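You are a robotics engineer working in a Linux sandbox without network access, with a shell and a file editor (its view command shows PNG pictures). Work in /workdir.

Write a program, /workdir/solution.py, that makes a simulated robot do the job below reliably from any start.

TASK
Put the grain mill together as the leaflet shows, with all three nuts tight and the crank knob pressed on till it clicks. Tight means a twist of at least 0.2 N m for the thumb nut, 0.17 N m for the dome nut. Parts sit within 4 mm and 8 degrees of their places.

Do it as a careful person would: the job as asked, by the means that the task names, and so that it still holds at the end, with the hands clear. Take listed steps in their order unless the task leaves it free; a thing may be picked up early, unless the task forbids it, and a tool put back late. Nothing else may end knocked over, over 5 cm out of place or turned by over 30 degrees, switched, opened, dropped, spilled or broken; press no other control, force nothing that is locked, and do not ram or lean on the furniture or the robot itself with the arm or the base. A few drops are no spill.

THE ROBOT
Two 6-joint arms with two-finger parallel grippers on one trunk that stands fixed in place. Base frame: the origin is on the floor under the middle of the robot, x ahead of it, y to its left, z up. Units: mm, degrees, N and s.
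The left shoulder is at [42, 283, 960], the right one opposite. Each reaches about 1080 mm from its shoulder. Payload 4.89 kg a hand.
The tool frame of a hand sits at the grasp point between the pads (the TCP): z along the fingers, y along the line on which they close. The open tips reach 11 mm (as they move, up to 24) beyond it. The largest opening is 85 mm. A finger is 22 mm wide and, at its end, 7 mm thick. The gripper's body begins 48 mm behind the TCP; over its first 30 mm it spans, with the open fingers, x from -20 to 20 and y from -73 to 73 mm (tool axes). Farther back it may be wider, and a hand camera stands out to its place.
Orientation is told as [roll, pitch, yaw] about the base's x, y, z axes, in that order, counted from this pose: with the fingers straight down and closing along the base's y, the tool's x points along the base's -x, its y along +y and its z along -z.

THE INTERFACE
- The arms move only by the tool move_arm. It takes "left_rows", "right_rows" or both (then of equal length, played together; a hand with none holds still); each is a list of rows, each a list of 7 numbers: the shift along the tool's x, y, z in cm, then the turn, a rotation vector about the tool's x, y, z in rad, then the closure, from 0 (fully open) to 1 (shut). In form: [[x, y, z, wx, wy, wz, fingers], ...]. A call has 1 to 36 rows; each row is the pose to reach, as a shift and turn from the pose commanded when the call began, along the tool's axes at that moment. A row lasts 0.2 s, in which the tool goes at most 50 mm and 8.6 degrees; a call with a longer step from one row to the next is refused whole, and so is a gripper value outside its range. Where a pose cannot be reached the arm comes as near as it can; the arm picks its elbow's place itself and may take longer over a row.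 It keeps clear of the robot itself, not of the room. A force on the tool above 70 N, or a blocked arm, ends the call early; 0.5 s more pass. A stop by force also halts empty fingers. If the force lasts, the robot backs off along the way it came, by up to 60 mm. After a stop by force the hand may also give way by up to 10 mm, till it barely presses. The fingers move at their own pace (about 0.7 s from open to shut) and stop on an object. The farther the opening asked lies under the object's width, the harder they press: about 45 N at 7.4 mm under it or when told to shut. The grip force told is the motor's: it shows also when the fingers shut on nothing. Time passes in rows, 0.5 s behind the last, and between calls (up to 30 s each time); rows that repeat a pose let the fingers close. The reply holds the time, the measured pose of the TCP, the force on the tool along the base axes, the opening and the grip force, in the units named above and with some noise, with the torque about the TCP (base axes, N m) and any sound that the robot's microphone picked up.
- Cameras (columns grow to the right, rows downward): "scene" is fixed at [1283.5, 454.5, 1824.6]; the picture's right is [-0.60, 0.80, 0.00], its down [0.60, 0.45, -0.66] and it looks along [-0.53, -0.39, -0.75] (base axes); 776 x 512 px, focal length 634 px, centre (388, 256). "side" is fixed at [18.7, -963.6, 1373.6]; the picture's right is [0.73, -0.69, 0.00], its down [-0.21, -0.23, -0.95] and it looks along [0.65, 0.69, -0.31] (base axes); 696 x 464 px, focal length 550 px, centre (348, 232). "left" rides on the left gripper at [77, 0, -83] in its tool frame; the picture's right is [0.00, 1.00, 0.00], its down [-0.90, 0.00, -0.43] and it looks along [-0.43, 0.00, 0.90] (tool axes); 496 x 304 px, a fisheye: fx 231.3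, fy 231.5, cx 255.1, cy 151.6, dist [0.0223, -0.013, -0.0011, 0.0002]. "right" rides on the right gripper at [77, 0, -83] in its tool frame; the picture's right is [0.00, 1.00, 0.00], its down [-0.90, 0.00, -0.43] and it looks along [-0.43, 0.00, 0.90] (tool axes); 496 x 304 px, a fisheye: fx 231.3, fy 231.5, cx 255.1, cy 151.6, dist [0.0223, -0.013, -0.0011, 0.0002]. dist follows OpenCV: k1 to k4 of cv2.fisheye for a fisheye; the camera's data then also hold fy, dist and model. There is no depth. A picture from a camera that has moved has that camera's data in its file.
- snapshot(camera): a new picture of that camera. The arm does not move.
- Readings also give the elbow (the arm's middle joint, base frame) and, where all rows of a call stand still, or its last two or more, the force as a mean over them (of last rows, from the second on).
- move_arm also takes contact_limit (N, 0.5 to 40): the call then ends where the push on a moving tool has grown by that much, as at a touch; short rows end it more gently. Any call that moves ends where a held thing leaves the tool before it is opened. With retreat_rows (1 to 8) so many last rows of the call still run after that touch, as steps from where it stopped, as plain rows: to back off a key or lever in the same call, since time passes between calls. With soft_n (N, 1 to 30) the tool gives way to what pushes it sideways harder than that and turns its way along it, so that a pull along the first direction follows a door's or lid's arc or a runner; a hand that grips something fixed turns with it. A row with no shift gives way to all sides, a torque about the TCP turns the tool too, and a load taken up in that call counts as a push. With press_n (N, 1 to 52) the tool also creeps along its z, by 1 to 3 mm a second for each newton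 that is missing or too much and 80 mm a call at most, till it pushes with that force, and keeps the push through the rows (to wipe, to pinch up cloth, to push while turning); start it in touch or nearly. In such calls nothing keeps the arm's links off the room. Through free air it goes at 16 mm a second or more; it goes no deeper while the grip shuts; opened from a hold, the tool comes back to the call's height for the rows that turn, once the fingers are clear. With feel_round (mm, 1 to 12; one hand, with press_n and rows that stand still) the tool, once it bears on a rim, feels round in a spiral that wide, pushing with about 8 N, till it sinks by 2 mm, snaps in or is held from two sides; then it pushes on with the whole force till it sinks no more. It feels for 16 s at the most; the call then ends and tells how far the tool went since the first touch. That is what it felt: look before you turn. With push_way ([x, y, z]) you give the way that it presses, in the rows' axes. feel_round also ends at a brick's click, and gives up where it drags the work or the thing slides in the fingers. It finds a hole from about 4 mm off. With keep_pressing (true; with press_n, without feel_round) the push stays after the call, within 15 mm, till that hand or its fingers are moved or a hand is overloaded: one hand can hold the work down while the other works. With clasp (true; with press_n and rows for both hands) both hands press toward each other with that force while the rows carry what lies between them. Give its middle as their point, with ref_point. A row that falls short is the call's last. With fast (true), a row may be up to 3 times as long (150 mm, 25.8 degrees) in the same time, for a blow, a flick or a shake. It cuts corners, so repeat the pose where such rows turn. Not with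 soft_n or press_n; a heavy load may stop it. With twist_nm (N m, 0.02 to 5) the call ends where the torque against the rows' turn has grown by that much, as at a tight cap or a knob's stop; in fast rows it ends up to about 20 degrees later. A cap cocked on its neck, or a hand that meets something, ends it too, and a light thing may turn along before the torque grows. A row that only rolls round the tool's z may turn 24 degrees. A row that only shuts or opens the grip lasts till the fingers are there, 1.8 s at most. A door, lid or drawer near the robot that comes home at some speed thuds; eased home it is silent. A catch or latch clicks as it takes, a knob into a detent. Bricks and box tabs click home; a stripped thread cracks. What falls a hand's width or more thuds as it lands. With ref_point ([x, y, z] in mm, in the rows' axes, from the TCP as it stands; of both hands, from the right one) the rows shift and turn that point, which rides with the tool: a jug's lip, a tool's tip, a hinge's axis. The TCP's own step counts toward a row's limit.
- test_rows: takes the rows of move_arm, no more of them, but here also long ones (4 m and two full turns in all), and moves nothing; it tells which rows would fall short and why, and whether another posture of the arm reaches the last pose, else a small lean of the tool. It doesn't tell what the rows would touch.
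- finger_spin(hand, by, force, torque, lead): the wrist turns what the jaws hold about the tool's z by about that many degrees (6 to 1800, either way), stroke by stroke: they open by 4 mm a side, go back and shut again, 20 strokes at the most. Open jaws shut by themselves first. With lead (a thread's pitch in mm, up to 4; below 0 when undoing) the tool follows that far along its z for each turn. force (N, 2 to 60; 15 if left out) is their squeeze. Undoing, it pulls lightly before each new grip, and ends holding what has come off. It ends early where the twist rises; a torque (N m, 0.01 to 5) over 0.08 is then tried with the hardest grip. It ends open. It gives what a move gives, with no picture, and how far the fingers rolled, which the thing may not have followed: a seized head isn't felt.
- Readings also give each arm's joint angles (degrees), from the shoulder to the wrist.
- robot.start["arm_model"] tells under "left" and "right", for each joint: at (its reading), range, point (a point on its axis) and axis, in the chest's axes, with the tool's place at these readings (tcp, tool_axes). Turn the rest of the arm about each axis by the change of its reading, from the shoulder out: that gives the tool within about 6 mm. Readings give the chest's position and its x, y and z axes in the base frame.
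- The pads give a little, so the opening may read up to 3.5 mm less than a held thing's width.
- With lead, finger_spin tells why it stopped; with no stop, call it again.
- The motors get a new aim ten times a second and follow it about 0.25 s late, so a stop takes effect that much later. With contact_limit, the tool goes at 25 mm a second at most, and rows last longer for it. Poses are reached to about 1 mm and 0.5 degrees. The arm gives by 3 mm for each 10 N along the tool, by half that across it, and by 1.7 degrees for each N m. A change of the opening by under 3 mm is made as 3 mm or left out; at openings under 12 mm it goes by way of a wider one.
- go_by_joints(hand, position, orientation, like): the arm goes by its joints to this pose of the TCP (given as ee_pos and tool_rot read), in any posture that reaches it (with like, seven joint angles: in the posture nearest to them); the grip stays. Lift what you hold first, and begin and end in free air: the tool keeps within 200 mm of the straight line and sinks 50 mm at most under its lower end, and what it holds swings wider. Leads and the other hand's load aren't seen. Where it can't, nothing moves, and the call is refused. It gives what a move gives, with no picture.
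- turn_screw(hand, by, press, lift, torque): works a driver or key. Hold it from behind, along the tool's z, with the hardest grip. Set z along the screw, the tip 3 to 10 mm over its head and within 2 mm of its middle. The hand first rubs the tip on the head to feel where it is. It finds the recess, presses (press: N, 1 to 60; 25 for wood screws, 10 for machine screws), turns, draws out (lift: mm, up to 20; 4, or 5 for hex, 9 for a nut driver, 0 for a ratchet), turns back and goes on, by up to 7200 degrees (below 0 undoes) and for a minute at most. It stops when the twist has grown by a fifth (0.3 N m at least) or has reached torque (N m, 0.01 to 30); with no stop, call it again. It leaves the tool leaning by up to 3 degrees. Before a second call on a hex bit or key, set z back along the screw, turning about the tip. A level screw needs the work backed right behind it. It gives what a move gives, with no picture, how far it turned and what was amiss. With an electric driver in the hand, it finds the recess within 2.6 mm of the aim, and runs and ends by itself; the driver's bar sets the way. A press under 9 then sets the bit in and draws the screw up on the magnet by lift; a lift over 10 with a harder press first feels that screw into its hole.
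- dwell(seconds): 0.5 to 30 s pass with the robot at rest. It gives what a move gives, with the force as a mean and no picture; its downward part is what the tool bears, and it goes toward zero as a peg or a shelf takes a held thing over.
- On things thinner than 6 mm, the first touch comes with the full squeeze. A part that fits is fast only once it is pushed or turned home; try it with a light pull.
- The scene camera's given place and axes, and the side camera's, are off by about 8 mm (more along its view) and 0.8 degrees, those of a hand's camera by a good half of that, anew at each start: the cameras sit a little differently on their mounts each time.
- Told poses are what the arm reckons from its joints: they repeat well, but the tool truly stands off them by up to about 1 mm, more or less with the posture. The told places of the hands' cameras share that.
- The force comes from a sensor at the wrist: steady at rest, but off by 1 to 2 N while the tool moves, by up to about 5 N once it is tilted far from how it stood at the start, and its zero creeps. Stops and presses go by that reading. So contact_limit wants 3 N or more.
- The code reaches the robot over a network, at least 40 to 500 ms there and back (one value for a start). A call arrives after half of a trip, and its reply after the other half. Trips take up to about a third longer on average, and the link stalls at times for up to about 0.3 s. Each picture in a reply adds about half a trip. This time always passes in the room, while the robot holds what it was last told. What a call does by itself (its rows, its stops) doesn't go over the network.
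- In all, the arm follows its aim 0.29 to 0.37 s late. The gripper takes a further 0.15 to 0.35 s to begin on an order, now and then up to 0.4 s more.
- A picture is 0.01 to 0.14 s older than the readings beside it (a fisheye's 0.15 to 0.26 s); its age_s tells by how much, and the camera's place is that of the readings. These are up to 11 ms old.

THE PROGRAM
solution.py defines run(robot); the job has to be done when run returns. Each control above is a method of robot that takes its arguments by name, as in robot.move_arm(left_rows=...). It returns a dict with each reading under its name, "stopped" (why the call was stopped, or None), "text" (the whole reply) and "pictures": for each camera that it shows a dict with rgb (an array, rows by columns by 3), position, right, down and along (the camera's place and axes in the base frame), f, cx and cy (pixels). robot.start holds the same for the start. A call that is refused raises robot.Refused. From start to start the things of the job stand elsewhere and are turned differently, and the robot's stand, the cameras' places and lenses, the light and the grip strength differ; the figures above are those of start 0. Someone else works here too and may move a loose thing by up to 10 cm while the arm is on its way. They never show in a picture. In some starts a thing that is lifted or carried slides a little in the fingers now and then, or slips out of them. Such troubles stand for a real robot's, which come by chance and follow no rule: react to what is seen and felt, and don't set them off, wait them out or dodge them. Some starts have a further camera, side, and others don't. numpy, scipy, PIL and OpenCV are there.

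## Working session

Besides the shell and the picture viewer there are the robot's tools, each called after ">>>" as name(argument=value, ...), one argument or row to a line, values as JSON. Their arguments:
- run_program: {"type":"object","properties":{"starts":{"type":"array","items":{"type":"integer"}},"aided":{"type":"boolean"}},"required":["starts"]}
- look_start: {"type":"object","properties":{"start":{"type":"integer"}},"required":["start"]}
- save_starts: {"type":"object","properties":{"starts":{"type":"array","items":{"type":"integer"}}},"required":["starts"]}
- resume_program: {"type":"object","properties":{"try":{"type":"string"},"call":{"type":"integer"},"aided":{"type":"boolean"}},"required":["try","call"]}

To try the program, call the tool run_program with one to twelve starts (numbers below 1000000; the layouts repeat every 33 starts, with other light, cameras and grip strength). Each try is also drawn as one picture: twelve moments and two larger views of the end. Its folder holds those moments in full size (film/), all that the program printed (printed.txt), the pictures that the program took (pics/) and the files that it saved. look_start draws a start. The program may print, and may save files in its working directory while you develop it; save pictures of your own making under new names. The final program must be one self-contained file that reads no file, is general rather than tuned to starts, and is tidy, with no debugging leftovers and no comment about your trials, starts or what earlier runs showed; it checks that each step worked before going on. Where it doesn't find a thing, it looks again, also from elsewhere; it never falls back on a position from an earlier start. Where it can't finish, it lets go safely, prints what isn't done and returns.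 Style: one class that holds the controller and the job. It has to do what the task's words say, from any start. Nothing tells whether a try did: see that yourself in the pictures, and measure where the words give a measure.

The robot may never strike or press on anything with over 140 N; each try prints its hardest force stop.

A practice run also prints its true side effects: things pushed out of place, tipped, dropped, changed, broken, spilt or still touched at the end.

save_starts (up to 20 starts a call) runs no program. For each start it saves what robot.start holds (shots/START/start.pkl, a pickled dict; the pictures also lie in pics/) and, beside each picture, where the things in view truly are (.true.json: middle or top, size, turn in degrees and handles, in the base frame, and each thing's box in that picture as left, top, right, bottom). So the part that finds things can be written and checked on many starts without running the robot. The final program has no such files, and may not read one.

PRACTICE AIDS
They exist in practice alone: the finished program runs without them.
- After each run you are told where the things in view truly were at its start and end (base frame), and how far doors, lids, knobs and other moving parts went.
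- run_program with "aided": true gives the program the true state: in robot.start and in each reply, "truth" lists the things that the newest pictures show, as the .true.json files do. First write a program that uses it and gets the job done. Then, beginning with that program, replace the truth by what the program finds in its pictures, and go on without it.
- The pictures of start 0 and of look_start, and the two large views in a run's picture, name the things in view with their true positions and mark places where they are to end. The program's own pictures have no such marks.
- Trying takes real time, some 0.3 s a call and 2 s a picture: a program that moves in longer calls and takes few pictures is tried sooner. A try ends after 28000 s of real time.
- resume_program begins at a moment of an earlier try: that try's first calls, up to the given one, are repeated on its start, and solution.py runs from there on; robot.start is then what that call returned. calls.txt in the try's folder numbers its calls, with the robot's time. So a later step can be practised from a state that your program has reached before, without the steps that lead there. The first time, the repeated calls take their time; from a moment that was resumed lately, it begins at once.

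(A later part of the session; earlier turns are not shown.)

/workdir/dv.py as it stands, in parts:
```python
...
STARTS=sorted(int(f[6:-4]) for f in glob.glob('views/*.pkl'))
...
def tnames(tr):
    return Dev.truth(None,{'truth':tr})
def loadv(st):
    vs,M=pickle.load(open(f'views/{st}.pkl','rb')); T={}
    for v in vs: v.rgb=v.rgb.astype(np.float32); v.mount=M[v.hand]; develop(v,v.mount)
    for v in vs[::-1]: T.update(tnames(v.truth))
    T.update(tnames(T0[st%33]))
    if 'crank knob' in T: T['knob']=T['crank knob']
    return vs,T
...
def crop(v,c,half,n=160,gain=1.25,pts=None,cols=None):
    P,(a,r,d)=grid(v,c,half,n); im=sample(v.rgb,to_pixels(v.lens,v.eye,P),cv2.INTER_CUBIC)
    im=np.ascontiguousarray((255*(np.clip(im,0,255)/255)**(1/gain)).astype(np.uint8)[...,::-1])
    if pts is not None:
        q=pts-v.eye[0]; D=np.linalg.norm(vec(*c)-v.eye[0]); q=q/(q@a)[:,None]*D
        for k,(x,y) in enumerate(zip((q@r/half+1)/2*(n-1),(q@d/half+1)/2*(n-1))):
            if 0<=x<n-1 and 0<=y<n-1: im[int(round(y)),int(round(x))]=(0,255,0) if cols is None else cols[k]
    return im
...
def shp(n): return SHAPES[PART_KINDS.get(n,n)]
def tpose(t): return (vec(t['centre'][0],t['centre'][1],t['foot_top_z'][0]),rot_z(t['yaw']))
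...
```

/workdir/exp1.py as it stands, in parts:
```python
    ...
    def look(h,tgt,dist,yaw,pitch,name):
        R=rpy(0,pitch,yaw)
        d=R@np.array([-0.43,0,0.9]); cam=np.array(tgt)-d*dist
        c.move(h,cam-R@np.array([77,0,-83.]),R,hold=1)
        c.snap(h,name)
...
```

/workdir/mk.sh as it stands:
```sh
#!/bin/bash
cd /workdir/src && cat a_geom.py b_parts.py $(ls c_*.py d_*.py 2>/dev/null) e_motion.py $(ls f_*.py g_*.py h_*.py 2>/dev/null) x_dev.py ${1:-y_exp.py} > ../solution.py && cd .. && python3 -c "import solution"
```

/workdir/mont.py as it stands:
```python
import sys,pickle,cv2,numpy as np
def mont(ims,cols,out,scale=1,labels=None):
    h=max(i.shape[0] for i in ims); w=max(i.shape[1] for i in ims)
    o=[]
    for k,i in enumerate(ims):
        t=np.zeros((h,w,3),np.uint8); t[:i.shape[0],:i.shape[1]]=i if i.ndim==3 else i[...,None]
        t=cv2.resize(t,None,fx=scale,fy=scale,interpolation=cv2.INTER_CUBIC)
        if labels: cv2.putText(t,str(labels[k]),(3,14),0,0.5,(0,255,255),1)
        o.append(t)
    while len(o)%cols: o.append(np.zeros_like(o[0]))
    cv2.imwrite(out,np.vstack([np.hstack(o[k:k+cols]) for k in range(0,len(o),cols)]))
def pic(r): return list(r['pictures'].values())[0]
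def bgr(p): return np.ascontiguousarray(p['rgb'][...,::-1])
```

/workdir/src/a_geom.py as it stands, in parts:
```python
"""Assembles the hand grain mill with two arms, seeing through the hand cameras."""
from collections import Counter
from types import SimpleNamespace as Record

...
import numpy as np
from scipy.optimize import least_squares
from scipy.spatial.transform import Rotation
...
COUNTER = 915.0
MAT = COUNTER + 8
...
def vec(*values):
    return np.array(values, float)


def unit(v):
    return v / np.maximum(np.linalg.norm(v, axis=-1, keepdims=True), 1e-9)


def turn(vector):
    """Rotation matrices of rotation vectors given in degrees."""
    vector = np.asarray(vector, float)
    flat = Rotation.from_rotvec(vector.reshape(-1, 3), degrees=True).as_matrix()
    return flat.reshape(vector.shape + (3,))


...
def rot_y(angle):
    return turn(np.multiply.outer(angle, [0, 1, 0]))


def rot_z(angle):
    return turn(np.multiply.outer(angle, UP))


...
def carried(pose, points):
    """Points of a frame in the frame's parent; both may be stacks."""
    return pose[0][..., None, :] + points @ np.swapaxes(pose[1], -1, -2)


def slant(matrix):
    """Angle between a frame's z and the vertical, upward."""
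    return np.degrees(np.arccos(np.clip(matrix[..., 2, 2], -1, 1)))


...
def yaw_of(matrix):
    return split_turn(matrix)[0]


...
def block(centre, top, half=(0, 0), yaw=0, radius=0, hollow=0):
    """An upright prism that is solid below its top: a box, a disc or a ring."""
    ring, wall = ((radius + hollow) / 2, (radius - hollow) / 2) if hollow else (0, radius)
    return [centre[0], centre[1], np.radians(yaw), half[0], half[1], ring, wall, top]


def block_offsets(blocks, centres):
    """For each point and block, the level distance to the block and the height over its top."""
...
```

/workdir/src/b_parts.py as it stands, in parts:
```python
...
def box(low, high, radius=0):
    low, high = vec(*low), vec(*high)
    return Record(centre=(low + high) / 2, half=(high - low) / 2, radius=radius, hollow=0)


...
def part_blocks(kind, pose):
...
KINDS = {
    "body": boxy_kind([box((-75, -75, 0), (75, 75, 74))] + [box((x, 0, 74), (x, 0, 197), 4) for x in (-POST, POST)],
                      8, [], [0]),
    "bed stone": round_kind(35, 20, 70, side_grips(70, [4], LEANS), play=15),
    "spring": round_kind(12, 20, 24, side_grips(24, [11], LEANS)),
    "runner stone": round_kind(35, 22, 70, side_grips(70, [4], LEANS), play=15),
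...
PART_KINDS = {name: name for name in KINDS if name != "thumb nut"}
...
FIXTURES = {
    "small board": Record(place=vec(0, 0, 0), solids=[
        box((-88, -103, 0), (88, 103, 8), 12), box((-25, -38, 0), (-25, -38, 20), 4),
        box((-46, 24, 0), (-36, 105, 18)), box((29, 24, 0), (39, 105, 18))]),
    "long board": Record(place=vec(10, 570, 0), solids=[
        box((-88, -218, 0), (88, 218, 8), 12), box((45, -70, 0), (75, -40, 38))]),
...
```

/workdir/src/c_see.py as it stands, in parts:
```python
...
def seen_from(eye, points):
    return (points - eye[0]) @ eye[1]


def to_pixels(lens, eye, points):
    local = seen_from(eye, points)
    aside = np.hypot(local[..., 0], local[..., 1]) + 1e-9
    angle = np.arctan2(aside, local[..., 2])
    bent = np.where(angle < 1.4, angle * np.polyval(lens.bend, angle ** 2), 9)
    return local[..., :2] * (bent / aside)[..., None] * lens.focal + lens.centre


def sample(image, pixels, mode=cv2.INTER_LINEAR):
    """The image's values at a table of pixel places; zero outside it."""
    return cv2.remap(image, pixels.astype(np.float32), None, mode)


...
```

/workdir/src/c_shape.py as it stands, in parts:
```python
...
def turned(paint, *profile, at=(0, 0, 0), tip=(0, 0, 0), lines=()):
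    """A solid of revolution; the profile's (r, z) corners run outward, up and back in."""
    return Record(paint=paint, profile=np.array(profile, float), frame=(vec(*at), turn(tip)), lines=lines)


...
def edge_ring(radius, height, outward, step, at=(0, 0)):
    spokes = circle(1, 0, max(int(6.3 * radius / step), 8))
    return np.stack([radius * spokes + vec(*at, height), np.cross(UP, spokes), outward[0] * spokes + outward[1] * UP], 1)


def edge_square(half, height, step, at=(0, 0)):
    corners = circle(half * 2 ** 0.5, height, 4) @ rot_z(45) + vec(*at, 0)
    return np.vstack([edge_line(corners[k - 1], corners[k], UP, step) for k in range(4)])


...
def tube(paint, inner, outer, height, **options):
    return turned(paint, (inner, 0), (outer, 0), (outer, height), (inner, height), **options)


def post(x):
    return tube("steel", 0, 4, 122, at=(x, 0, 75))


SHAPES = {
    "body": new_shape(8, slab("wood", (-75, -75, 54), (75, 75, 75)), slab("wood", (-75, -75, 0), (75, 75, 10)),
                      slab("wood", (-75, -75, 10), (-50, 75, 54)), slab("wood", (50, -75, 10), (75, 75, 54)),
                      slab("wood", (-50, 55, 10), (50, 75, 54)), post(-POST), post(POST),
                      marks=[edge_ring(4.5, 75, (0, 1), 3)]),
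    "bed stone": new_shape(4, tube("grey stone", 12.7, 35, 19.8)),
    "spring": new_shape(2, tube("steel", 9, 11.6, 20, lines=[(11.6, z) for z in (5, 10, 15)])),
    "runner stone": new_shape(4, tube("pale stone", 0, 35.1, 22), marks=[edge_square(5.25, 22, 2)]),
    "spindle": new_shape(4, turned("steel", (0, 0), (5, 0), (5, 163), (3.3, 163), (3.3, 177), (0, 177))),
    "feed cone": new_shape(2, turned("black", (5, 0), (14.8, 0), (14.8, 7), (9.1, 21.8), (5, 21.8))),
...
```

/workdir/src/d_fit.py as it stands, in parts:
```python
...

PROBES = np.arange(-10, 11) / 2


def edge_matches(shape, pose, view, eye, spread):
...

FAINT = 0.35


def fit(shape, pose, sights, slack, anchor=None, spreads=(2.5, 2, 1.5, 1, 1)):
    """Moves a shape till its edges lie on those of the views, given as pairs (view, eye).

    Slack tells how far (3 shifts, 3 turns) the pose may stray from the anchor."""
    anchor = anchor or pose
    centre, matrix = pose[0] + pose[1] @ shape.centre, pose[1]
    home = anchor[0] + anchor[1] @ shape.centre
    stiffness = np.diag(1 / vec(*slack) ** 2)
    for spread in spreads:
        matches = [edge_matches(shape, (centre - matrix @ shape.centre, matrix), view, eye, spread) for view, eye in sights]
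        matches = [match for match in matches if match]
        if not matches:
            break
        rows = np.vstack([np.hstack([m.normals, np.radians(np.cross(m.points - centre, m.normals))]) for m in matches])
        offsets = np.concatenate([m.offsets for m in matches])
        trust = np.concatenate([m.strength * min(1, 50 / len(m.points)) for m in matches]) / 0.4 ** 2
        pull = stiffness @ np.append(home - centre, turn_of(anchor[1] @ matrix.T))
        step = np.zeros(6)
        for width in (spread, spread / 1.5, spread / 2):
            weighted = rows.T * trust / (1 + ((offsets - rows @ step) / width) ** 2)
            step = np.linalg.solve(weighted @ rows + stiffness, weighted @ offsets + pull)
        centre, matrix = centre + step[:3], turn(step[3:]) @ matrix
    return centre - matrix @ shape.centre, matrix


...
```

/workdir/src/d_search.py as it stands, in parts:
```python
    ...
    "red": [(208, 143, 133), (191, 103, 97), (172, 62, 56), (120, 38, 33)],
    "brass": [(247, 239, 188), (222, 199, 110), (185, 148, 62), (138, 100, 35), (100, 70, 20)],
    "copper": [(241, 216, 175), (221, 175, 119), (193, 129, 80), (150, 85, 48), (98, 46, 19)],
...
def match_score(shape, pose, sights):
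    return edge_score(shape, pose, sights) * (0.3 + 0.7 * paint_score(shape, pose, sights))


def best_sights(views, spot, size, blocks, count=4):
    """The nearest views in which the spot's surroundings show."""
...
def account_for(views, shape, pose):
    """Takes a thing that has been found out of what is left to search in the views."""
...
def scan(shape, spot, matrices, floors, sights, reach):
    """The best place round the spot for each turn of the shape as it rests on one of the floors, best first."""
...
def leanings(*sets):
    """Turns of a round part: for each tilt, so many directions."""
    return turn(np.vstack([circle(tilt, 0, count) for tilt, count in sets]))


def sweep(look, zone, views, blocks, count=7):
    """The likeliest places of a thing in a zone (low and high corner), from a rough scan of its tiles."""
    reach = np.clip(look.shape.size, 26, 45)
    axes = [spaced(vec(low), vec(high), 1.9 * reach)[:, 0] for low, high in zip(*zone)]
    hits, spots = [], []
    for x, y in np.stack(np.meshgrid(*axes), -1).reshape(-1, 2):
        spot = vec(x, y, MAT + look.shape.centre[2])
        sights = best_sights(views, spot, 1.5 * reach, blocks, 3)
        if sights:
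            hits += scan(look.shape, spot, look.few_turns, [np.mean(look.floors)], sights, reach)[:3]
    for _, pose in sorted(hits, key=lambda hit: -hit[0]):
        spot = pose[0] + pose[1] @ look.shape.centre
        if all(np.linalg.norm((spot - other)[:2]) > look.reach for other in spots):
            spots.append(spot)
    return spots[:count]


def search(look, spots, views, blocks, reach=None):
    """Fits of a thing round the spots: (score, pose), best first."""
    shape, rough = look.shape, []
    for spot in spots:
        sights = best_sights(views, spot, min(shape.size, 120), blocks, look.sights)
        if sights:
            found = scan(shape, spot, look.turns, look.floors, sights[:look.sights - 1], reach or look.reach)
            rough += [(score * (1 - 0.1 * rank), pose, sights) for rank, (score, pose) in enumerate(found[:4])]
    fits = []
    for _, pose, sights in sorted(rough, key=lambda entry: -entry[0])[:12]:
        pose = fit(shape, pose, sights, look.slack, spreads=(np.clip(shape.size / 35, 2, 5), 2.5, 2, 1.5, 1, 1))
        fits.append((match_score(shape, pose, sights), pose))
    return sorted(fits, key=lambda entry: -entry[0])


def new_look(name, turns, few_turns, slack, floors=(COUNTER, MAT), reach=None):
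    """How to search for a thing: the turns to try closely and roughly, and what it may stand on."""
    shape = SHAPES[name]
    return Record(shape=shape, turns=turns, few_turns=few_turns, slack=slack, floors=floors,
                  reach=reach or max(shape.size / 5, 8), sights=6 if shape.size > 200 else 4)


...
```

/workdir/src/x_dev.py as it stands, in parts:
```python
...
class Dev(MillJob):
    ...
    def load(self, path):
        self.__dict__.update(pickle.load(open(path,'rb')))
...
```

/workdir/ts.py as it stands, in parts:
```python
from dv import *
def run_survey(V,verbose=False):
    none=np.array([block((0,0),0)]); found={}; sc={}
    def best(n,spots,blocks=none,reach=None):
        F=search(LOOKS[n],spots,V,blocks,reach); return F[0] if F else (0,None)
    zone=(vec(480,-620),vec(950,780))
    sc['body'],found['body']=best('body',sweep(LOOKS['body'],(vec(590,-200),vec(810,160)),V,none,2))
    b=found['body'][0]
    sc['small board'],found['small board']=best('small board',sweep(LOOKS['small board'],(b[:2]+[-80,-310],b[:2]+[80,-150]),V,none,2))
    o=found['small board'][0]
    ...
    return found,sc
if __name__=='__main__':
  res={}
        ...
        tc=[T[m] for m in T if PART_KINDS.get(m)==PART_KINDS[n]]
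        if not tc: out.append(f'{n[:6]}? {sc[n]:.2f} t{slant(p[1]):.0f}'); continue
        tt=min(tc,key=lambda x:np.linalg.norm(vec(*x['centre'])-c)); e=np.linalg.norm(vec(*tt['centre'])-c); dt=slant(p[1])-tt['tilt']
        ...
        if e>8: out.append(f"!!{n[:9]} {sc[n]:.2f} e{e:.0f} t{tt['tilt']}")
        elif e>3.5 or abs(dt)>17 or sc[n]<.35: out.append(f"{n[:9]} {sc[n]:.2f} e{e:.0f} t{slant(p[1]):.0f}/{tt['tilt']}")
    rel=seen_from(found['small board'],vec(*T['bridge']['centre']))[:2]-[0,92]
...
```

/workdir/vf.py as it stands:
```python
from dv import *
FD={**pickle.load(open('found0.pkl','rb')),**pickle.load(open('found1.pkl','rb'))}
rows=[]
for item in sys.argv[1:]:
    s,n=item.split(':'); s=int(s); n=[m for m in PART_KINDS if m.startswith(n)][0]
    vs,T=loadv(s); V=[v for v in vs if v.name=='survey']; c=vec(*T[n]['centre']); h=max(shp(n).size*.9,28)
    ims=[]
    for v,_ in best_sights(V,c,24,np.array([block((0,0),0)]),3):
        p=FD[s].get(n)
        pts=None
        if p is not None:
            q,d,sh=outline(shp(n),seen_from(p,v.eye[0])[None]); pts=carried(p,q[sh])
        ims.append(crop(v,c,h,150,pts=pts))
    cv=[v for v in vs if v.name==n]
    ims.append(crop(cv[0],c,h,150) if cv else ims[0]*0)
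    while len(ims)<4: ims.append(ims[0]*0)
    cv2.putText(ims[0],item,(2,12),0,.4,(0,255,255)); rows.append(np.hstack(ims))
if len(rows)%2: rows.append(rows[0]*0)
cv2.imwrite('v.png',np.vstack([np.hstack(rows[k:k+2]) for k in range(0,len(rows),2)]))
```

View /workdir/v.png

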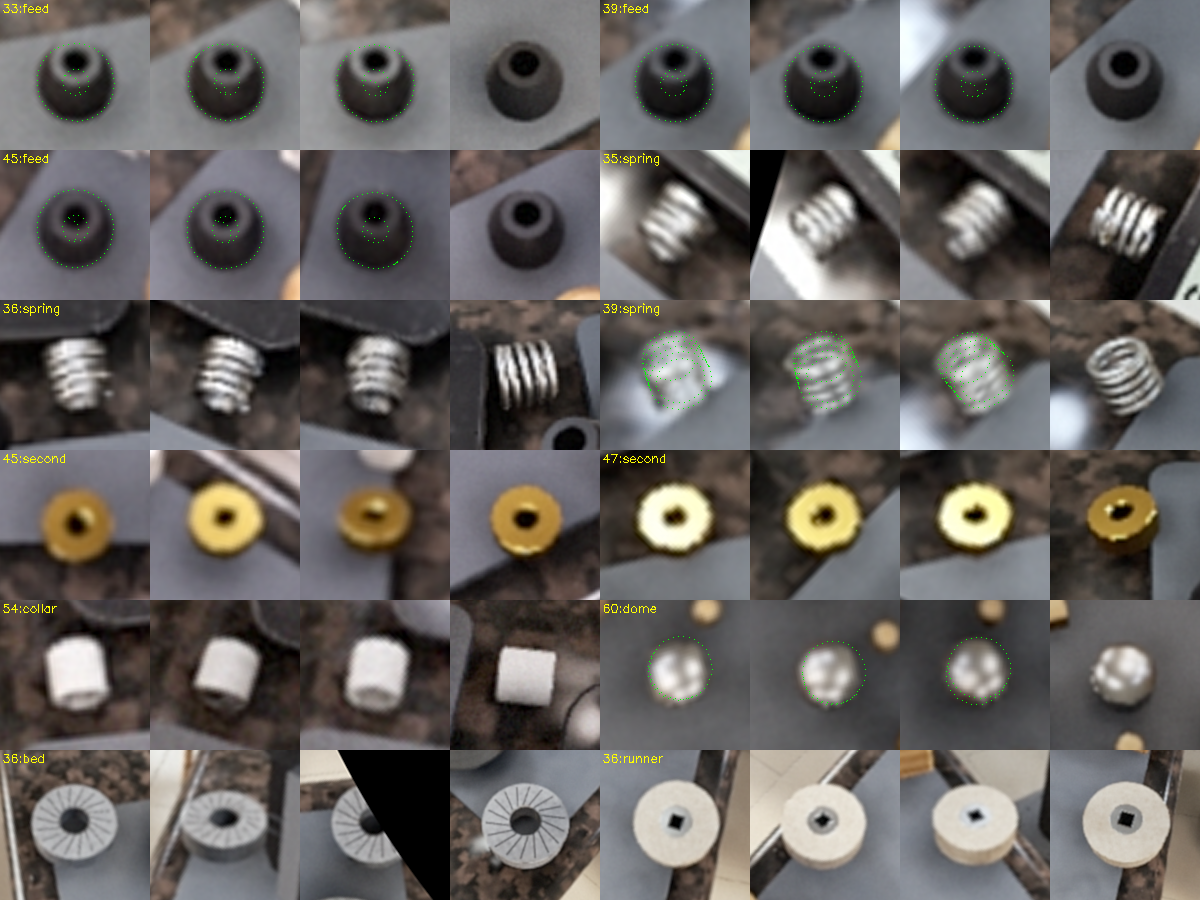

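```bash
cd /workdir; python3 - <<'E'
p='src/d_fit.py'; s=open(p).read()
s=s.replace('''def fit(shape, pose, sights, slack, anchor=None, spreads=(2.5, 2, 1.5, 1, 1)):
    """Moves a shape till its edges lie on those of the views, given as pairs (view, eye).

    Slack tells how far (3 shifts, 3 turns) the pose may stray from the anchor."""
''','''def hover_height(shape, pose, ground):
    """How far a shape floats over the ground's blocks; below zero, how far it is sunk into them."""
    aside, above = block_offsets(ground, carried(pose, shape.cloud))
    return np.clip(0, above[aside < 1.5].min(), above[aside < -1.5].min())


def fit(shape, pose, sights, slack, anchor=None, ground=None, spreads=(2.5, 2, 1.5, 1, 1)):
    """Moves a shape till its edges lie on those of the views, given as pairs (view, eye).

    Slack tells how far (3 shifts, 3 turns) the pose may stray from the anchor, or from resting on the ground."""
''')
s=s.replace('''        pull = stiffness''','''        if ground is not None:
            home[2] = centre[2] - hover_height(shape, (centre - matrix @ shape.centre, matrix), ground)
        pull = stiffness''')
s=s.replace('''FAINT = 0.35


''','').replace("PROBES = np.arange(-10, 11) / 2\n","PROBES = np.arange(-10, 11) / 2\nFAINT = 0.35\n")
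open(p,'w').write(s)

p='src/c_shape.py'; s=open(p).read()
s=s.replace('marks=[edge_square(5.25, 22, 2)]),','marks=[edge_square(5.25, 22, 2), edge_ring(12, 22, (0, 1), 4)]),')
s=s.replace('tube("steel", 0, 4, 122, at=(x, 0, 75))','tube("steel", 0, 4, 122, at=(x, 0, 75))')
s=s.replace('''turned("steel", (0, 0), (5, 0), (5, 163)''','''turned("steel", (0, 0), (5, 0), (5, 163)''')
open(p,'w').write(s)

p='src/b_parts.py'; s=open(p).read()
s=s.replace('box((-46, 24, 0), (-36, 105, 18)), box((29, 24, 0), (39, 105, 18))','box((-43, 27, 0), (-39, 102, 18), 3), box((32, 27, 0), (36, 102, 18), 3)')
open(p,'w').write(s)

p='src/d_search.py'; s=open(p).read()
s=s.replace('"brass": [(247, 239, 188),','"brass": [(253, 253, 210), (248, 235, 115), (247, 239, 188),')
a=s.index('def search('); b=s.index('def new_look')
s=s[:a]+'''def search(look, spots, views, scene, reach=None):
    """Fits of a thing round the spots, best first."""
    shape, rough = look.shape, []
    for spot in spots:
        sights = best_sights(views, spot, min(shape.size, 120), scene.screens, look.sights)
        if sights:
            found = scan(shape, spot, look.turns, look.floors, sights[:look.sights - 1], reach or look.reach)
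            upright = [hit for hit in found[4:] if slant(hit[1][1]) < 1][:1]
            rough += [(score * (1 - 0.1 * rank), pose, sights) for rank, (score, pose) in enumerate(upright + found[:4])]
    fits = []
    for _, pose, sights in sorted(rough, key=lambda entry: -entry[0])[:15]:
        upright = slant(pose[1]) < 1
        pose = fit(shape, pose, sights, LEVEL if upright else LOOSE, ground=scene.ground if look.rests else None,
                   spreads=(np.clip(shape.size / 35, 2, 5), 2.5, 2, 1.5, 1, 1))
        afloat = hover_height(shape, pose, scene.ground) if look.rests else 0
        score = match_score(shape, pose, sights) * (1 if upright else 0.92) * (0.5 + 0.5 / (1 + (afloat / 4) ** 2))
        fits.append(Record(score=score, pose=pose, centre=pose[0] + pose[1] @ shape.centre))
    return sorted(fits, key=lambda found: -found.score)


def assign(candidates):
    """Gives each named thing one of its fits, no two at one place, so that the scores add up best."""
    places = []
    for found in sorted((found for fits in candidates.values() for found in fits), key=lambda found: -found.score):
        near = [k for k, place in enumerate(places) if np.linalg.norm((place - found.centre)[:2]) < 16]
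        found.place = near[0] if near else len(places)
        places += [] if near else [found.centre]
    names = list(candidates)
    best = {(name, found.place): found for name in names for found in candidates[name][::-1]}
    gains = np.array([[max(best[name, k].score - 0.15, 0) ** 1.5 if (name, k) in best else 0 for k in range(len(places) + 1)]
                      for name in names])
    return {names[i]: best[names[i], k] for i, k in zip(*linear_sum_assignment(-gains)) if gains[i, k] > 0}


'''+s[b:]
s=s.replace("def sweep(look, zone, views, blocks, count=7):","def sweep(look, zone, views, scene, count):").replace("sights = best_sights(views, spot, 1.5 * reach, blocks, 3)","sights = best_sights(views, spot, 1.5 * reach, scene.screens, 3)")
a=s.index('def new_look')
s=s[:a]+'''def new_look(name, turns, few_turns, floors=(COUNTER, MAT), reach=None, rests=True):
    """How to search for a thing: the turns to try closely and roughly, and what it may stand on."""
    shape = SHAPES[name]
    return Record(shape=shape, turns=turns, few_turns=few_turns, floors=floors, rests=rests,
                  reach=reach or max(shape.size / 5, 8), sights=6 if shape.size > 200 else 4)


def yaws(step, end=360, start=0):
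    return rot_z(np.arange(start, end, step))


LEVEL = (10, 10, 0.5, 0.3, 0.3, 10)
LOOSE = (8, 8, 1, 15, 15, 30)
TUMBLED = leanings((0, 1), (15, 6), (28, 10), (45, 12), (68, 12), (90, 24), (112, 12), (180, 1))
FEW_TUMBLED = leanings((0, 1), (30, 5), (90, 8))
TIPPED = leanings((0, 1), (12, 8), (24, 12))
FEW_TIPPED = leanings((0, 1), (15, 4))
LOOKS = {
    "body": new_look("body", yaws(6), yaws(10, 90), [COUNTER]),
    "tray": new_look("tray", np.vstack([yaws(6), yaws(12) @ rot_y(2)]), yaws(10, 180)),
    "bridge": new_look("bridge", np.vstack([yaws(6, 180), yaws(12) @ rot_y(5)]), yaws(10, 180), (COUNTER, MAT, MAT + 10)),
    "crank": new_look("crank", np.vstack([yaws(8) @ rot_y(tip) for tip in (0, -11, 11, -22, 22)]), yaws(12, 180),
                      (COUNTER, MAT, MAT + 10)),
    "spindle": new_look("spindle", yaws(360), yaws(360), [MAT], 20, rests=False),
    "knob": new_look("knob", TUMBLED, leanings((0, 1), (85, 12))),
    **{name: new_look(name, TIPPED, FEW_TIPPED) for name in ("bed stone", "runner stone", "casing", "hopper")},
    **{name: new_look(name, TUMBLED, FEW_TUMBLED)
       for name in ("spring", "feed cone", "thumb nut", "bushing", "collar", "dome nut")},
    **{name: new_look(name, yaws(3, 19, -18), yaws(5, 11, -10), [COUNTER], 40, rests=False) for name in FIXTURES},
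}
'''
open(p,'w').write(s)
p='src/a_geom.py'; s=open(p).read()
s=s.replace("import least_squares","import least_squares, linear_sum_assignment").replace("from collections import Counter\n","")
open(p,'w').write(s)

s=open('ts.py').read()
a=s.index('def run_survey'); b=s.index("if __name__")
s=s[:a]+'''def run_survey(V):
    floor=[block((700,0),COUNTER,(2000,2000),radius=5)]; scene=Record(screens=np.array(floor),ground=np.array(floor)); found={}; sc={}
    def best(n,spots):
        F=search(LOOKS[n],spots,V,scene); sc[n],found[n]=F[0].score,F[0].pose; return F[0].pose[0]
    b=best('body',sweep(LOOKS['body'],(vec(590,-200),vec(810,160)),V,scene,2))
    o=best('small board',sweep(LOOKS['small board'],(b[:2]+[-80,-310],b[:2]+[80,-150]),V,scene,2))
    for n,f in FIXTURES.items():
        if n not in found: best(n,[o+f.place+SHAPES[n].centre])
    scene.ground=np.array(floor+[b for n in ('small board','long board') for b in part_blocks(FIXTURES[n],found[n])])
    blocks=part_blocks(KINDS['body'],found['body'])+part_blocks(FIXTURES['leaflet'],found['leaflet'])
    for n in ('body','sponge','leaflet'): account_for(V,SHAPES[n],found[n])
    l=found['long board'][0]; Z=[(o[:2]+[-130,-190],o[:2]+[150,170]),(l[:2]+[-130,-280],l[:2]+[130,300])]
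    best('spindle',[carried(found['long board'],vec(60,-55,90)[None])[0]])
    for z,stage in ((1,('tray','hopper','casing','runner stone','bed stone')),(0,('bridge','crank','knob')),(0,('spring','feed cone','first thumb nut','second thumb nut','bushing','collar','dome nut'))):
      for least in (.42,.32,.2):
        scene.screens=np.array(blocks); names=[n for n in stage if n not in found]
        if not names: break
        fits={k:search(LOOKS[k],sweep(LOOKS[k],Z[z],V,scene,3 if SHAPES[k].size>60 else 5),V,scene) for k in {PART_KINDS[n] for n in names}}
        others=np.array([b for m,q in found.items() if m in PART_KINDS for b in part_blocks(KINDS[PART_KINDS[m]],q)])
        for n,f in assign({n:[f for f in fits[PART_KINDS[n]] if block_offsets(others,f.centre)[0].min()>5] for n in names}).items():
            if f.score>least:
                found[n],sc[n]=f.pose,f.score; account_for(V,shp(n),f.pose)
                if n in('tray','hopper','casing'): blocks+=part_blocks(KINDS[n],f.pose)
    return found,sc
'''+s[b:]
s=s.replace("elif e>3.5 or abs(dt)>17 or sc[n]<.35","elif e>3.5 or abs(dt)>12 or sc[n]<.27").replace("out.append(f'{n[:6]}? {sc[n]:.2f} t{slant(p[1]):.0f}'); continue","out+=[f'{n[:6]}? {sc[n]:.2f} t{slant(p[1]):.0f}']*(sc[n]<.4); continue")
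open('ts.py','w').write(s)
E
./mk.sh y_data.py; export OMP_NUM_THREADS=1; python3 ts.py "STARTS[0::2]" 0 > o0.txt & python3 ts.py "STARTS[1::2]" 1 > o1.txt; wait; cat o0.txt o1.txt | sort -n
```

```text
Traceback (most recent call last):
  File "/workdir/ts.py", line 35, in <module>
    if not tc: out+=[f'{n[:6]}? {sc[n]:.2f} t{slant(p[1]):.0f}']*(sc[n]<.4); continue
                    ~~~~~~~~~~~~~~~~~~~~~~~~~~~~~~~~~~~~~~~~~~~~^^~~~~~~~~~
TypeError: can't multiply sequence by non-int of type 'numpy.bool'
Traceback (most recent call last):
  File "/workdir/ts.py", line 35, in <module>
    if not tc: out+=[f'{n[:6]}? {sc[n]:.2f} t{slant(p[1]):.0f}']*(sc[n]<.4); continue
                    ~~~~~~~~~~~~~~~~~~~~~~~~~~~~~~~~~~~~~~~~~~~~^^~~~~~~~~~
TypeError: can't multiply sequence by non-int of type 'numpy.bool'
```

```bash
cd /workdir; sed -i 's/\*(sc\[n\]<.4)/*int(sc[n]<.4)/' ts.py; export OMP_NUM_THREADS=1; python3 ts.py "STARTS[0::2]" 0 > o0.txt & python3 ts.py "STARTS[1::2]" 1 > o1.txt; wait; cat o0.txt o1.txt | sort -n
```

```text
33 38s leaf [13.0, -2.0]
34 38s collar 0.36 e4 t65/90 | leaf [8.0, -1.0]
35 35s !!spring none
36 40s spring 0.20 e3 t0/90
37 29s 
38 37s 
39 37s spring 0.22 e2 t63/27
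40 31s leaf [-1.0, -11.0]
41 32s dome nut 0.45 e3 t13/0
42 33s 
43 33s 
44 37s crank 0.41 e4 t0/23
45 46s knob? 0.39 t0 | first thu 0.23 e6 t0/90
46 37s spring 0.34 e6 t31/0 | feed cone 0.23 e3 t6/0
47 37s crank 0.34 e4 t0/24 | leaf [0.0, -8.0]
48 38s !!spring none | spindle 0.27 e1 t0/0 | leaf [2.0, -12.0]
49 40s leaf [-6.0, -2.0]
50 41s knob? 0.39 t1
51 34s collar 0.46 e2 t72/90 | leaf [-2.0, -12.0]
52 37s 
53 33s leaf [-1.0, -11.0]
54 38s collar 0.36 e5 t93/90
55 34s 
57 27s 
58 28s dome nut 0.36 e4 t12/0
60 33s dome nut 0.23 e3 t0/0 | knob? 0.40 t0 | leaf [11.0, -4.0] | scale [13.0, 3.0]
61 31s dome nut 0.35 e4 t13/0
62 32s first thu 0.33 e5 t96/90 | leaf [-0.0, -19.0]
```

```bash
cd /workdir; OMP_NUM_THREADS=1 python3 vf.py 34:collar 51:collar 54:collar 44:crank 47:crank 45:first 62:first 41:dome 46:spring 46:feed; cp v.png v1.png; cat > t.py <<'E'
from dv import *
ims=[]
for s in (35,36,48,37,41,39):
    vs,T=loadv(s); v=[v for v in vs if v.name=='spring'][0]; ims.append(crop(v,vec(*T['spring']['centre']),20,200)); print(T['spring']['centre'],T['spring']['size'],np.linalg.norm(v.eye[0]-T['spring']['centre']).round())
cv2.imwrite('v.png',np.vstack([cv2.imread('v1.png'),np.hstack(ims)]))
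E
OMP_NUM_THREADS=1 python3 t.py
```

```text
[773.0, -144.0, 927.0] [24.0, 24.0, 20.0] 198.0
[776.0, -212.0, 927.0] [24.0, 24.0, 20.0] 188.0
[772.0, -338.0, 927.0] [24.0, 24.0, 20.0] 188.0
[799.0, -389.0, 933.0] [24.0, 24.0, 20.0] 182.0
[837.0, -193.0, 933.0] [24.0, 24.0, 20.0] 194.0
[861.0, -440.0, 929.0] [24.0, 24.0, 20.0] 189.0
```

View /workdir/v.png

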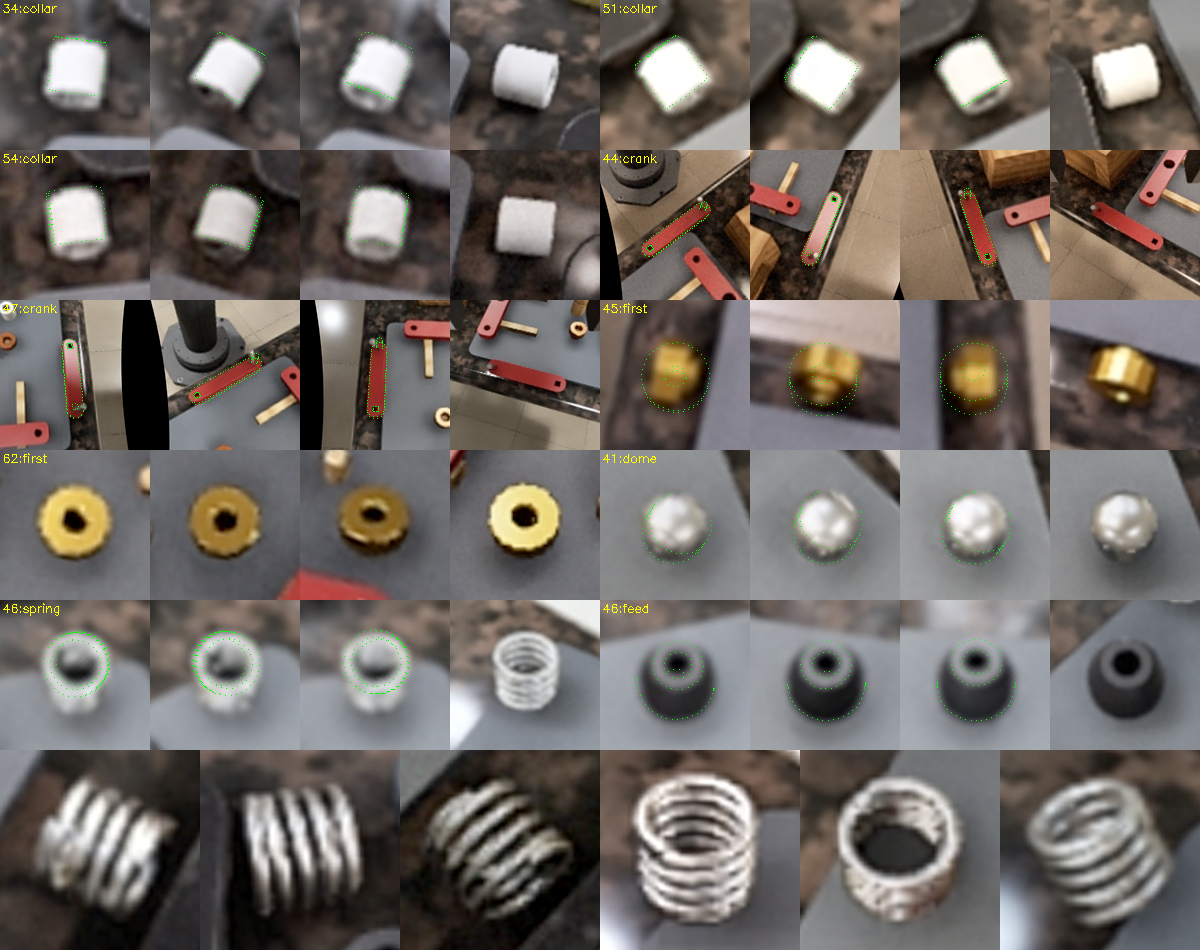

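```bash
cd /workdir; python3 - <<'E'
p='src/d_search.py'; s=open(p).read()
s=s.replace('''    "crank": new_look("crank", np.vstack([yaws(8) @ rot_y(tip) for tip in (0, -11, 11, -22, 22)]), yaws(12, 180),
                      (COUNTER, MAT, MAT + 10)),''','''    "crank": new_look("crank", np.vstack([yaws(8) @ tip for tip in turn([(0, 0, 0), (0, 9, 0), (0, -9, 0), (23, 0, 0), (-23, 0, 0)])]),
                      yaws(12, 180), (COUNTER, MAT, MAT + 10)),''')
a=s.index("    fits = []\n    for _, pose, sights in sorted(rough"); b=s.index("def assign")
s=s[:a]+'''    fits = [refit(look, pose, sights, scene, np.clip(shape.size / 35, 2, 5))
            for _, pose, sights in sorted(rough, key=lambda entry: -entry[0])[:15]]
    fits.sort(key=lambda found: -found.score)
    fits += [refit(look, found.pose, found.sights, scene, 2.5, upright) for found in fits[:3] for upright in (False, True)
             if not upright or 1 < slant(found.pose[1]) < 25]
    return sorted(fits, key=lambda found: -found.score)


'''+s[b:]
s=s.replace("def search(look,",'''def refit(look, pose, sights, scene, spread=2.0, upright=None):
    """Fits a thing that rests on the ground and scores it; standing upright is a little more likely."""
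    shape = look.shape
    upright = slant(pose[1]) < 1 if upright is None else upright
    if upright or not look.tips:
        matrix = rot_z(yaw_of(pose[1]))
        upright, pose = True, (pose[0] + (pose[1] - matrix) @ shape.centre, matrix)
    pose = fit(shape, pose, sights, LEVEL if upright else LOOSE, ground=scene.ground if look.rests else None,
               spreads=(spread, 2.5, 2, 1.5, 1, 1))
    afloat = hover_height(shape, pose, scene.ground) if look.rests else 0
    score = match_score(shape, pose, sights) * (1 if upright else 0.92) * (0.5 + 0.5 / (1 + (afloat / 4) ** 2))
    return Record(score=score, pose=pose, centre=pose[0] + pose[1] @ shape.centre, sights=sights)


def search(look,''')
s=s.replace("floors=floors, rests=rests,","floors=floors, rests=rests, tips=slant(turns).max() > 1,")
s=s.replace("LOOSE = (8, 8, 1, 15, 15, 30)","LOOSE = (8, 8, 1, 20, 20, 30)")
open(p,'w').write(s)
p='src/c_shape.py'; s=open(p).read()
s=s.replace('lines=[(11.6, z) for z in (5, 10, 15)]','lines=[(11.6, z) for z in np.arange(2.3, 18, 2.2)]')
open(p,'w').write(s)
E
cat > tc.py <<'E'
# close-view + survey test of one kind near the truth, with rivals
from dv import *
FD={**pickle.load(open('found0.pkl','rb')),**pickle.load(open('found1.pkl','rb'))}
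names=sys.argv[1].split(','); mode=sys.argv[3]; RIV=sys.argv[4].split(',') if len(sys.argv)>4 else []
floor=[block((700,0),COUNTER,(2000,2000),radius=5)]
for s in eval(sys.argv[2]):
    vs,T=loadv(s); V=[v for v in vs if (v.name=='survey')==(mode=='s')]; f=FD[s]; out=[]
    scene=Record(screens=np.array(part_blocks(KINDS['body'],f['body'])),ground=np.array(floor+[b for n in ('small board','long board') for b in part_blocks(FIXTURES[n],f[n])]))
    for n in names:
        own=[v for v in vs if v.name==n]
        t=(tnames(own[0].truth).get(n) if own and mode!='s' and 'thumb' not in n else None) or T[n]
        c=vec(*t['centre']); lk=LOOKS[PART_KINDS[n]]; lk.sights=4 if mode=='s' else 3
        F=search(lk,[c+[2,-2,0]],V,scene)
        if not F: out.append('-'); continue
        e=np.linalg.norm(F[0].centre-c); sl=slant(F[0].pose[1]); sl=min(sl,180-sl) if n in('spring','collar') else sl
        rv=[search(LOOKS[r],[c+[2,-2,0]],V,scene)[0].score for r in RIV if r!=PART_KINDS[n]]
        out.append(f"{'!' if e>3 or abs(sl-t['tilt'])>8 or (rv and max(rv)>F[0].score) else ''}{F[0].score:.2f}"+(f'/{max(rv):.2f}' if rv else '')+f" e{e:.0f}"+(f" t{sl:.0f}/{t['tilt']}" if max(sl,t['tilt'])>2 else ''))
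    print(s,' | '.join(out),end=' || ' if len(names)==1 else '\n',flush=True)
print()
E
./mk.sh y_data.py; export OMP_NUM_THREADS=1; python3 tc.py spring STARTS s > o0.txt & python3 tc.py spring STARTS c > o1.txt; wait; cat o0.txt o1.txt
```

```text
33 0.38 e1 || 34 0.37 e1 || 35 !0.20 e3 t45/90 || 36 !0.21 e2 t0/90 || 37 0.43 e1 || 38 !0.37 e4 t18/0 || 39 !0.24 e3 t55/27 || 40 0.51 e1 || 41 0.35 e1 || 42 0.41 e0 || 43 !0.40 e5 t25/0 || 44 0.38 e0 || 45 0.37 e0 || 46 !0.35 e6 t30/0 || 47 0.49 e1 || 48 !0.21 e3 t28/90 || 49 0.41 e1 || 50 0.36 e2 || 51 0.48 e0 || 52 0.41 e1 || 53 0.48 e0 || 54 0.38 e1 || 55 0.46 e2 || 57 0.43 e0 || 58 0.41 e1 || 60 0.35 e1 || 61 !0.41 e4 t17/0 || 62 0.47 e1 || 
33 0.50 e1 || 34 0.49 e0 || 35 0.23 e1 t89/90 || 36 0.26 e1 t89/90 || 37 0.48 e1 || 38 0.42 e1 || 39 0.33 e1 t21/27 || 40 0.50 e1 || 41 0.46 e1 || 42 0.43 e0 || 43 0.59 e1 || 44 0.42 e0 || 45 0.37 e0 || 46 0.40 e1 || 47 0.46 e0 || 48 0.22 e1 t89/90 || 49 0.36 e1 || 50 0.34 e1 || 51 0.46 e1 || 52 0.42 e1 || 53 0.45 e0 || 54 0.41 e0 || 55 0.35 e1 || 57 0.47 e0 || 58 0.52 e1 || 60 0.40 e1 || 61 0.42 e0 || 62 0.46 e1 || 
```

```bash
cd /workdir; export OMP_NUM_THREADS=1; R="spring,feed cone,thumb nut,bushing,collar,dome nut"; N="spring,feed cone,first thumb nut,second thumb nut,bushing,collar,dome nut"; python3 tc.py "$N" "STARTS[0::2]" c "$R" > o0.txt & python3 tc.py "$N" "STARTS[1::2]" c "$R" > o1.txt; wait; cat o0.txt o1.txt | sort -n | sed 's/0\./\./g'
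```

```text
33 .50/.35 e1 | .42/.13 e0 | .60/.17 e0 | .56/.16 e1 | .54/.15 e0 | .65/.30 e1 | .34/.24 e1
34 .49/.25 e0 | .52/.14 e0 t27/27 | .55/.18 e1 t13/14 | .62/.17 e1 | .32/.15 e1 t4/0 | .47/.35 e1 t90/90 | .41/.23 e1
35 !.23/.26 e1 t89/90 | .49/.15 e0 | .54/.16 e1 t16/14 | .62/.32 e0 | .58/.16 e0 | .65/.28 e1 | .48/.29 e0
36 !.26/.27 e1 t89/90 | .48/.12 e0 t23/23 | .62/.18 e1 | .56/.17 e1 | .53/.15 e1 t4/0 | .73/.35 e1 | .39/.27 e0
37 .48/.37 e1 | .43/.14 e1 | .58/.15 e1 | .54/.20 e1 | .63/.14 e1 | .71/.28 e1 | .44/.25 e1
38 .42/.26 e1 | .35/.14 e0 | .57/.19 e0 | .47/.14 e1 | .51/.15 e1 | .63/.28 e0 | .38/.28 e1
39 .33/.30 e1 t21/27 | .50/.13 e0 | .64/.17 e0 | .59/.16 e0 | .69/.28 e0 | .69/.26 e1 | .39/.20 e1
40 .50/.35 e1 | .39/.16 e1 | .64/.28 e1 | .55/.16 e2 | .54/.24 e2 | .69/.36 e2 | !.32/.24 e4
41 .46/.27 e1 | .45/.12 e1 | .66/.25 e0 | .62/.17 e1 | .56/.17 e0 t3/0 | .56/.27 e1 t27/27 | .45/.25 e0
42 .43/.28 e0 | .48/.16 e0 | .61/.22 e1 | .57/.16 e0 | .66/.25 e1 | .71/.32 e0 | .38/.24 e1
43 .59/.33 e1 | .44/.16 e0 | .65/.23 e1 | .61/.17 e1 | .63/.30 e1 | .69/.31 e0 | .40/.28 e0
44 .42/.29 e0 | .31/.12 e0 t22/23 | .39/.15 e1 t35/35 | .59/.16 e0 | .32/.14 e0 t4/0 | .68/.29 e1 | .32/.23 e1
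45 .37/.30 e0 | .47/.14 e1 | .34/.14 e1 t92/90 | .54/.16 e1 | .56/.20 e1 | .62/.28 e1 | .37/.29 e1
46 .40/.32 e1 | .41/.13 e1 | .63/.18 e1 | .59/.17 e1 | .65/.31 e1 | .71/.32 e0 | .46/.27 e2
47 .46/.30 e0 | .56/.10 e1 | .44/.16 e1 t42/44 | .57/.15 e1 t13/14 | .57/.17 e1 t4/0 | .72/.34 e1 | .38/.20 e1
48 .22/.21 e1 t89/90 | .34/.17 e1 | .59/.19 e1 | .55/.15 e1 | !.42/.23 e5 | .57/.23 e1 | .43/.23 e1
49 .36/.23 e1 | .49/.11 e1 t25/26 | .44/.14 e2 t7/14 | .49/.16 e1 | .47/.17 e1 t7/0 | .66/.32 e1 | .31/.17 e1
50 .34/.25 e1 | .39/.17 e1 | .49/.14 e1 | .54/.16 e1 | .51/.15 e1 t3/0 | .69/.23 e1 | .38/.21 e1
51 .46/.37 e1 | .34/.15 e1 | .36/.19 e2 t42/40 | .49/.18 e1 t39/42 | .59/.27 e0 | .52/.35 e1 t88/90 | .44/.26 e1 t23/24
52 .42/.27 e1 | .53/.13 e1 | .37/.13 e1 t44/46 | .56/.17 e1 | .63/.17 e1 | .70/.33 e1 | .37/.22 e2
53 .45/.30 e0 | .44/.14 e1 | .66/.17 e1 | .38/.14 e1 t49/49 | .70/.27 e0 | .71/.31 e1 | .48/.28 e1
54 .41/.30 e0 | .41/.12 e0 t27/27 | .58/.19 e0 | .58/.23 e0 t13/14 | .32/.16 e1 | .48/.30 e1 t88/90 | .45/.23 e0
55 .35/.25 e1 | .39/.14 e1 t24/25 | .54/.15 e1 | .51/.16 e1 | .56/.18 e1 | .67/.27 e1 | .34/.16 e1
57 .47/.31 e0 | .38/.18 e0 | .60/.16 e1 | .61/.15 e1 | .66/.38 e1 | .69/.25 e1 | .31/.26 e1
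58 .52/.28 e1 | .45/.15 e1 | .44/.15 e1 t45/47 | .64/.23 e0 | .71/.34 e1 | .72/.26 e1 | .42/.29 e1
60 .40/.27 e1 | .47/.13 e0 | .59/.20 e1 | .64/.20 e1 | .49/.17 e1 | .63/.31 e0 | .39/.23 e1
61 .42/.22 e0 | .49/.11 e1 t21/22 | .44/.14 e1 t29/33 | .67/.25 e0 | .54/.15 e0 | .70/.29 e1 | .39/.24 e1
62 .46/.32 e1 | .51/.14 e1 | .63/.20 e0 | .23/.11 e1 t88/90 | .60/.21 e1 | .68/.33 e1 | .37/.20 e2
```

```bash
cd /workdir; cat > t.py <<'E'
from dv import *
ims=[];R=[]
for s in STARTS:
    vs,T=loadv(s); p=tpose(T['body']); p=(vec(*T['body']['centre'][:2],915),p[1])
    for flip in (0,180):
        q=(p[0],p[1]@rot_z(flip)); x,z=np.meshgrid(np.arange(-80,80,1.),np.arange(80,-5,-1.)); P=carried(q,np.stack([x,0*x-75,z],-1).reshape(-1,3)).reshape(x.shape+(3,))
        best=None
        for v in vs:
            d=unit(seen_from(q,v.eye[0])-[0,-75,30]); u=to_pixels(v.lens,v.eye,P); c=sample(v.clear,u,0).mean()
            if c>.95 and -d[1]>.3 and (best is None or -d[1]>best[0]): best=(-d[1],sample(v.rgb,u))
        if best:
            g=best[1].mean(2); r=g[30:42,40:120].mean()/g[9:22,40:120].mean(); R.append((flip,round(best[0],2),round(float(r),2)))
            if flip or len(ims)<14:
                im=np.ascontiguousarray(best[1][...,::-1].astype(np.uint8)); cv2.putText(im,f'{s} {flip} {best[0]:.2f} {r:.2f}',(2,10),0,.35,(0,255,255)); ims.append(im)
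print(sorted(R))
ims=ims[:21]+[ims[0]*0]*(21-len(ims))
cv2.imwrite('v.png',np.vstack([np.hstack(ims[k:k+7]) for k in (0,7,14)]))
E
OMP_NUM_THREADS=1 python3 t.py | sed 's/np.float64//g'
```

```text
[(0, (0.31), 0.45), (0, (0.34), 0.61), (0, (0.35), 0.81), (0, (0.39), 0.9), (0, (0.5), 0.27), (0, (0.6), 0.3), (0, (0.67), 0.15), (0, (0.71), 0.22), (0, (0.85), 0.15), (0, (0.85), 0.18), (0, (0.9), 0.07), (180, (0.41), 0.83), (180, (0.68), 0.75), (180, (0.77), 0.9), (180, (0.8), 0.8), (180, (0.83), 0.91)]
```

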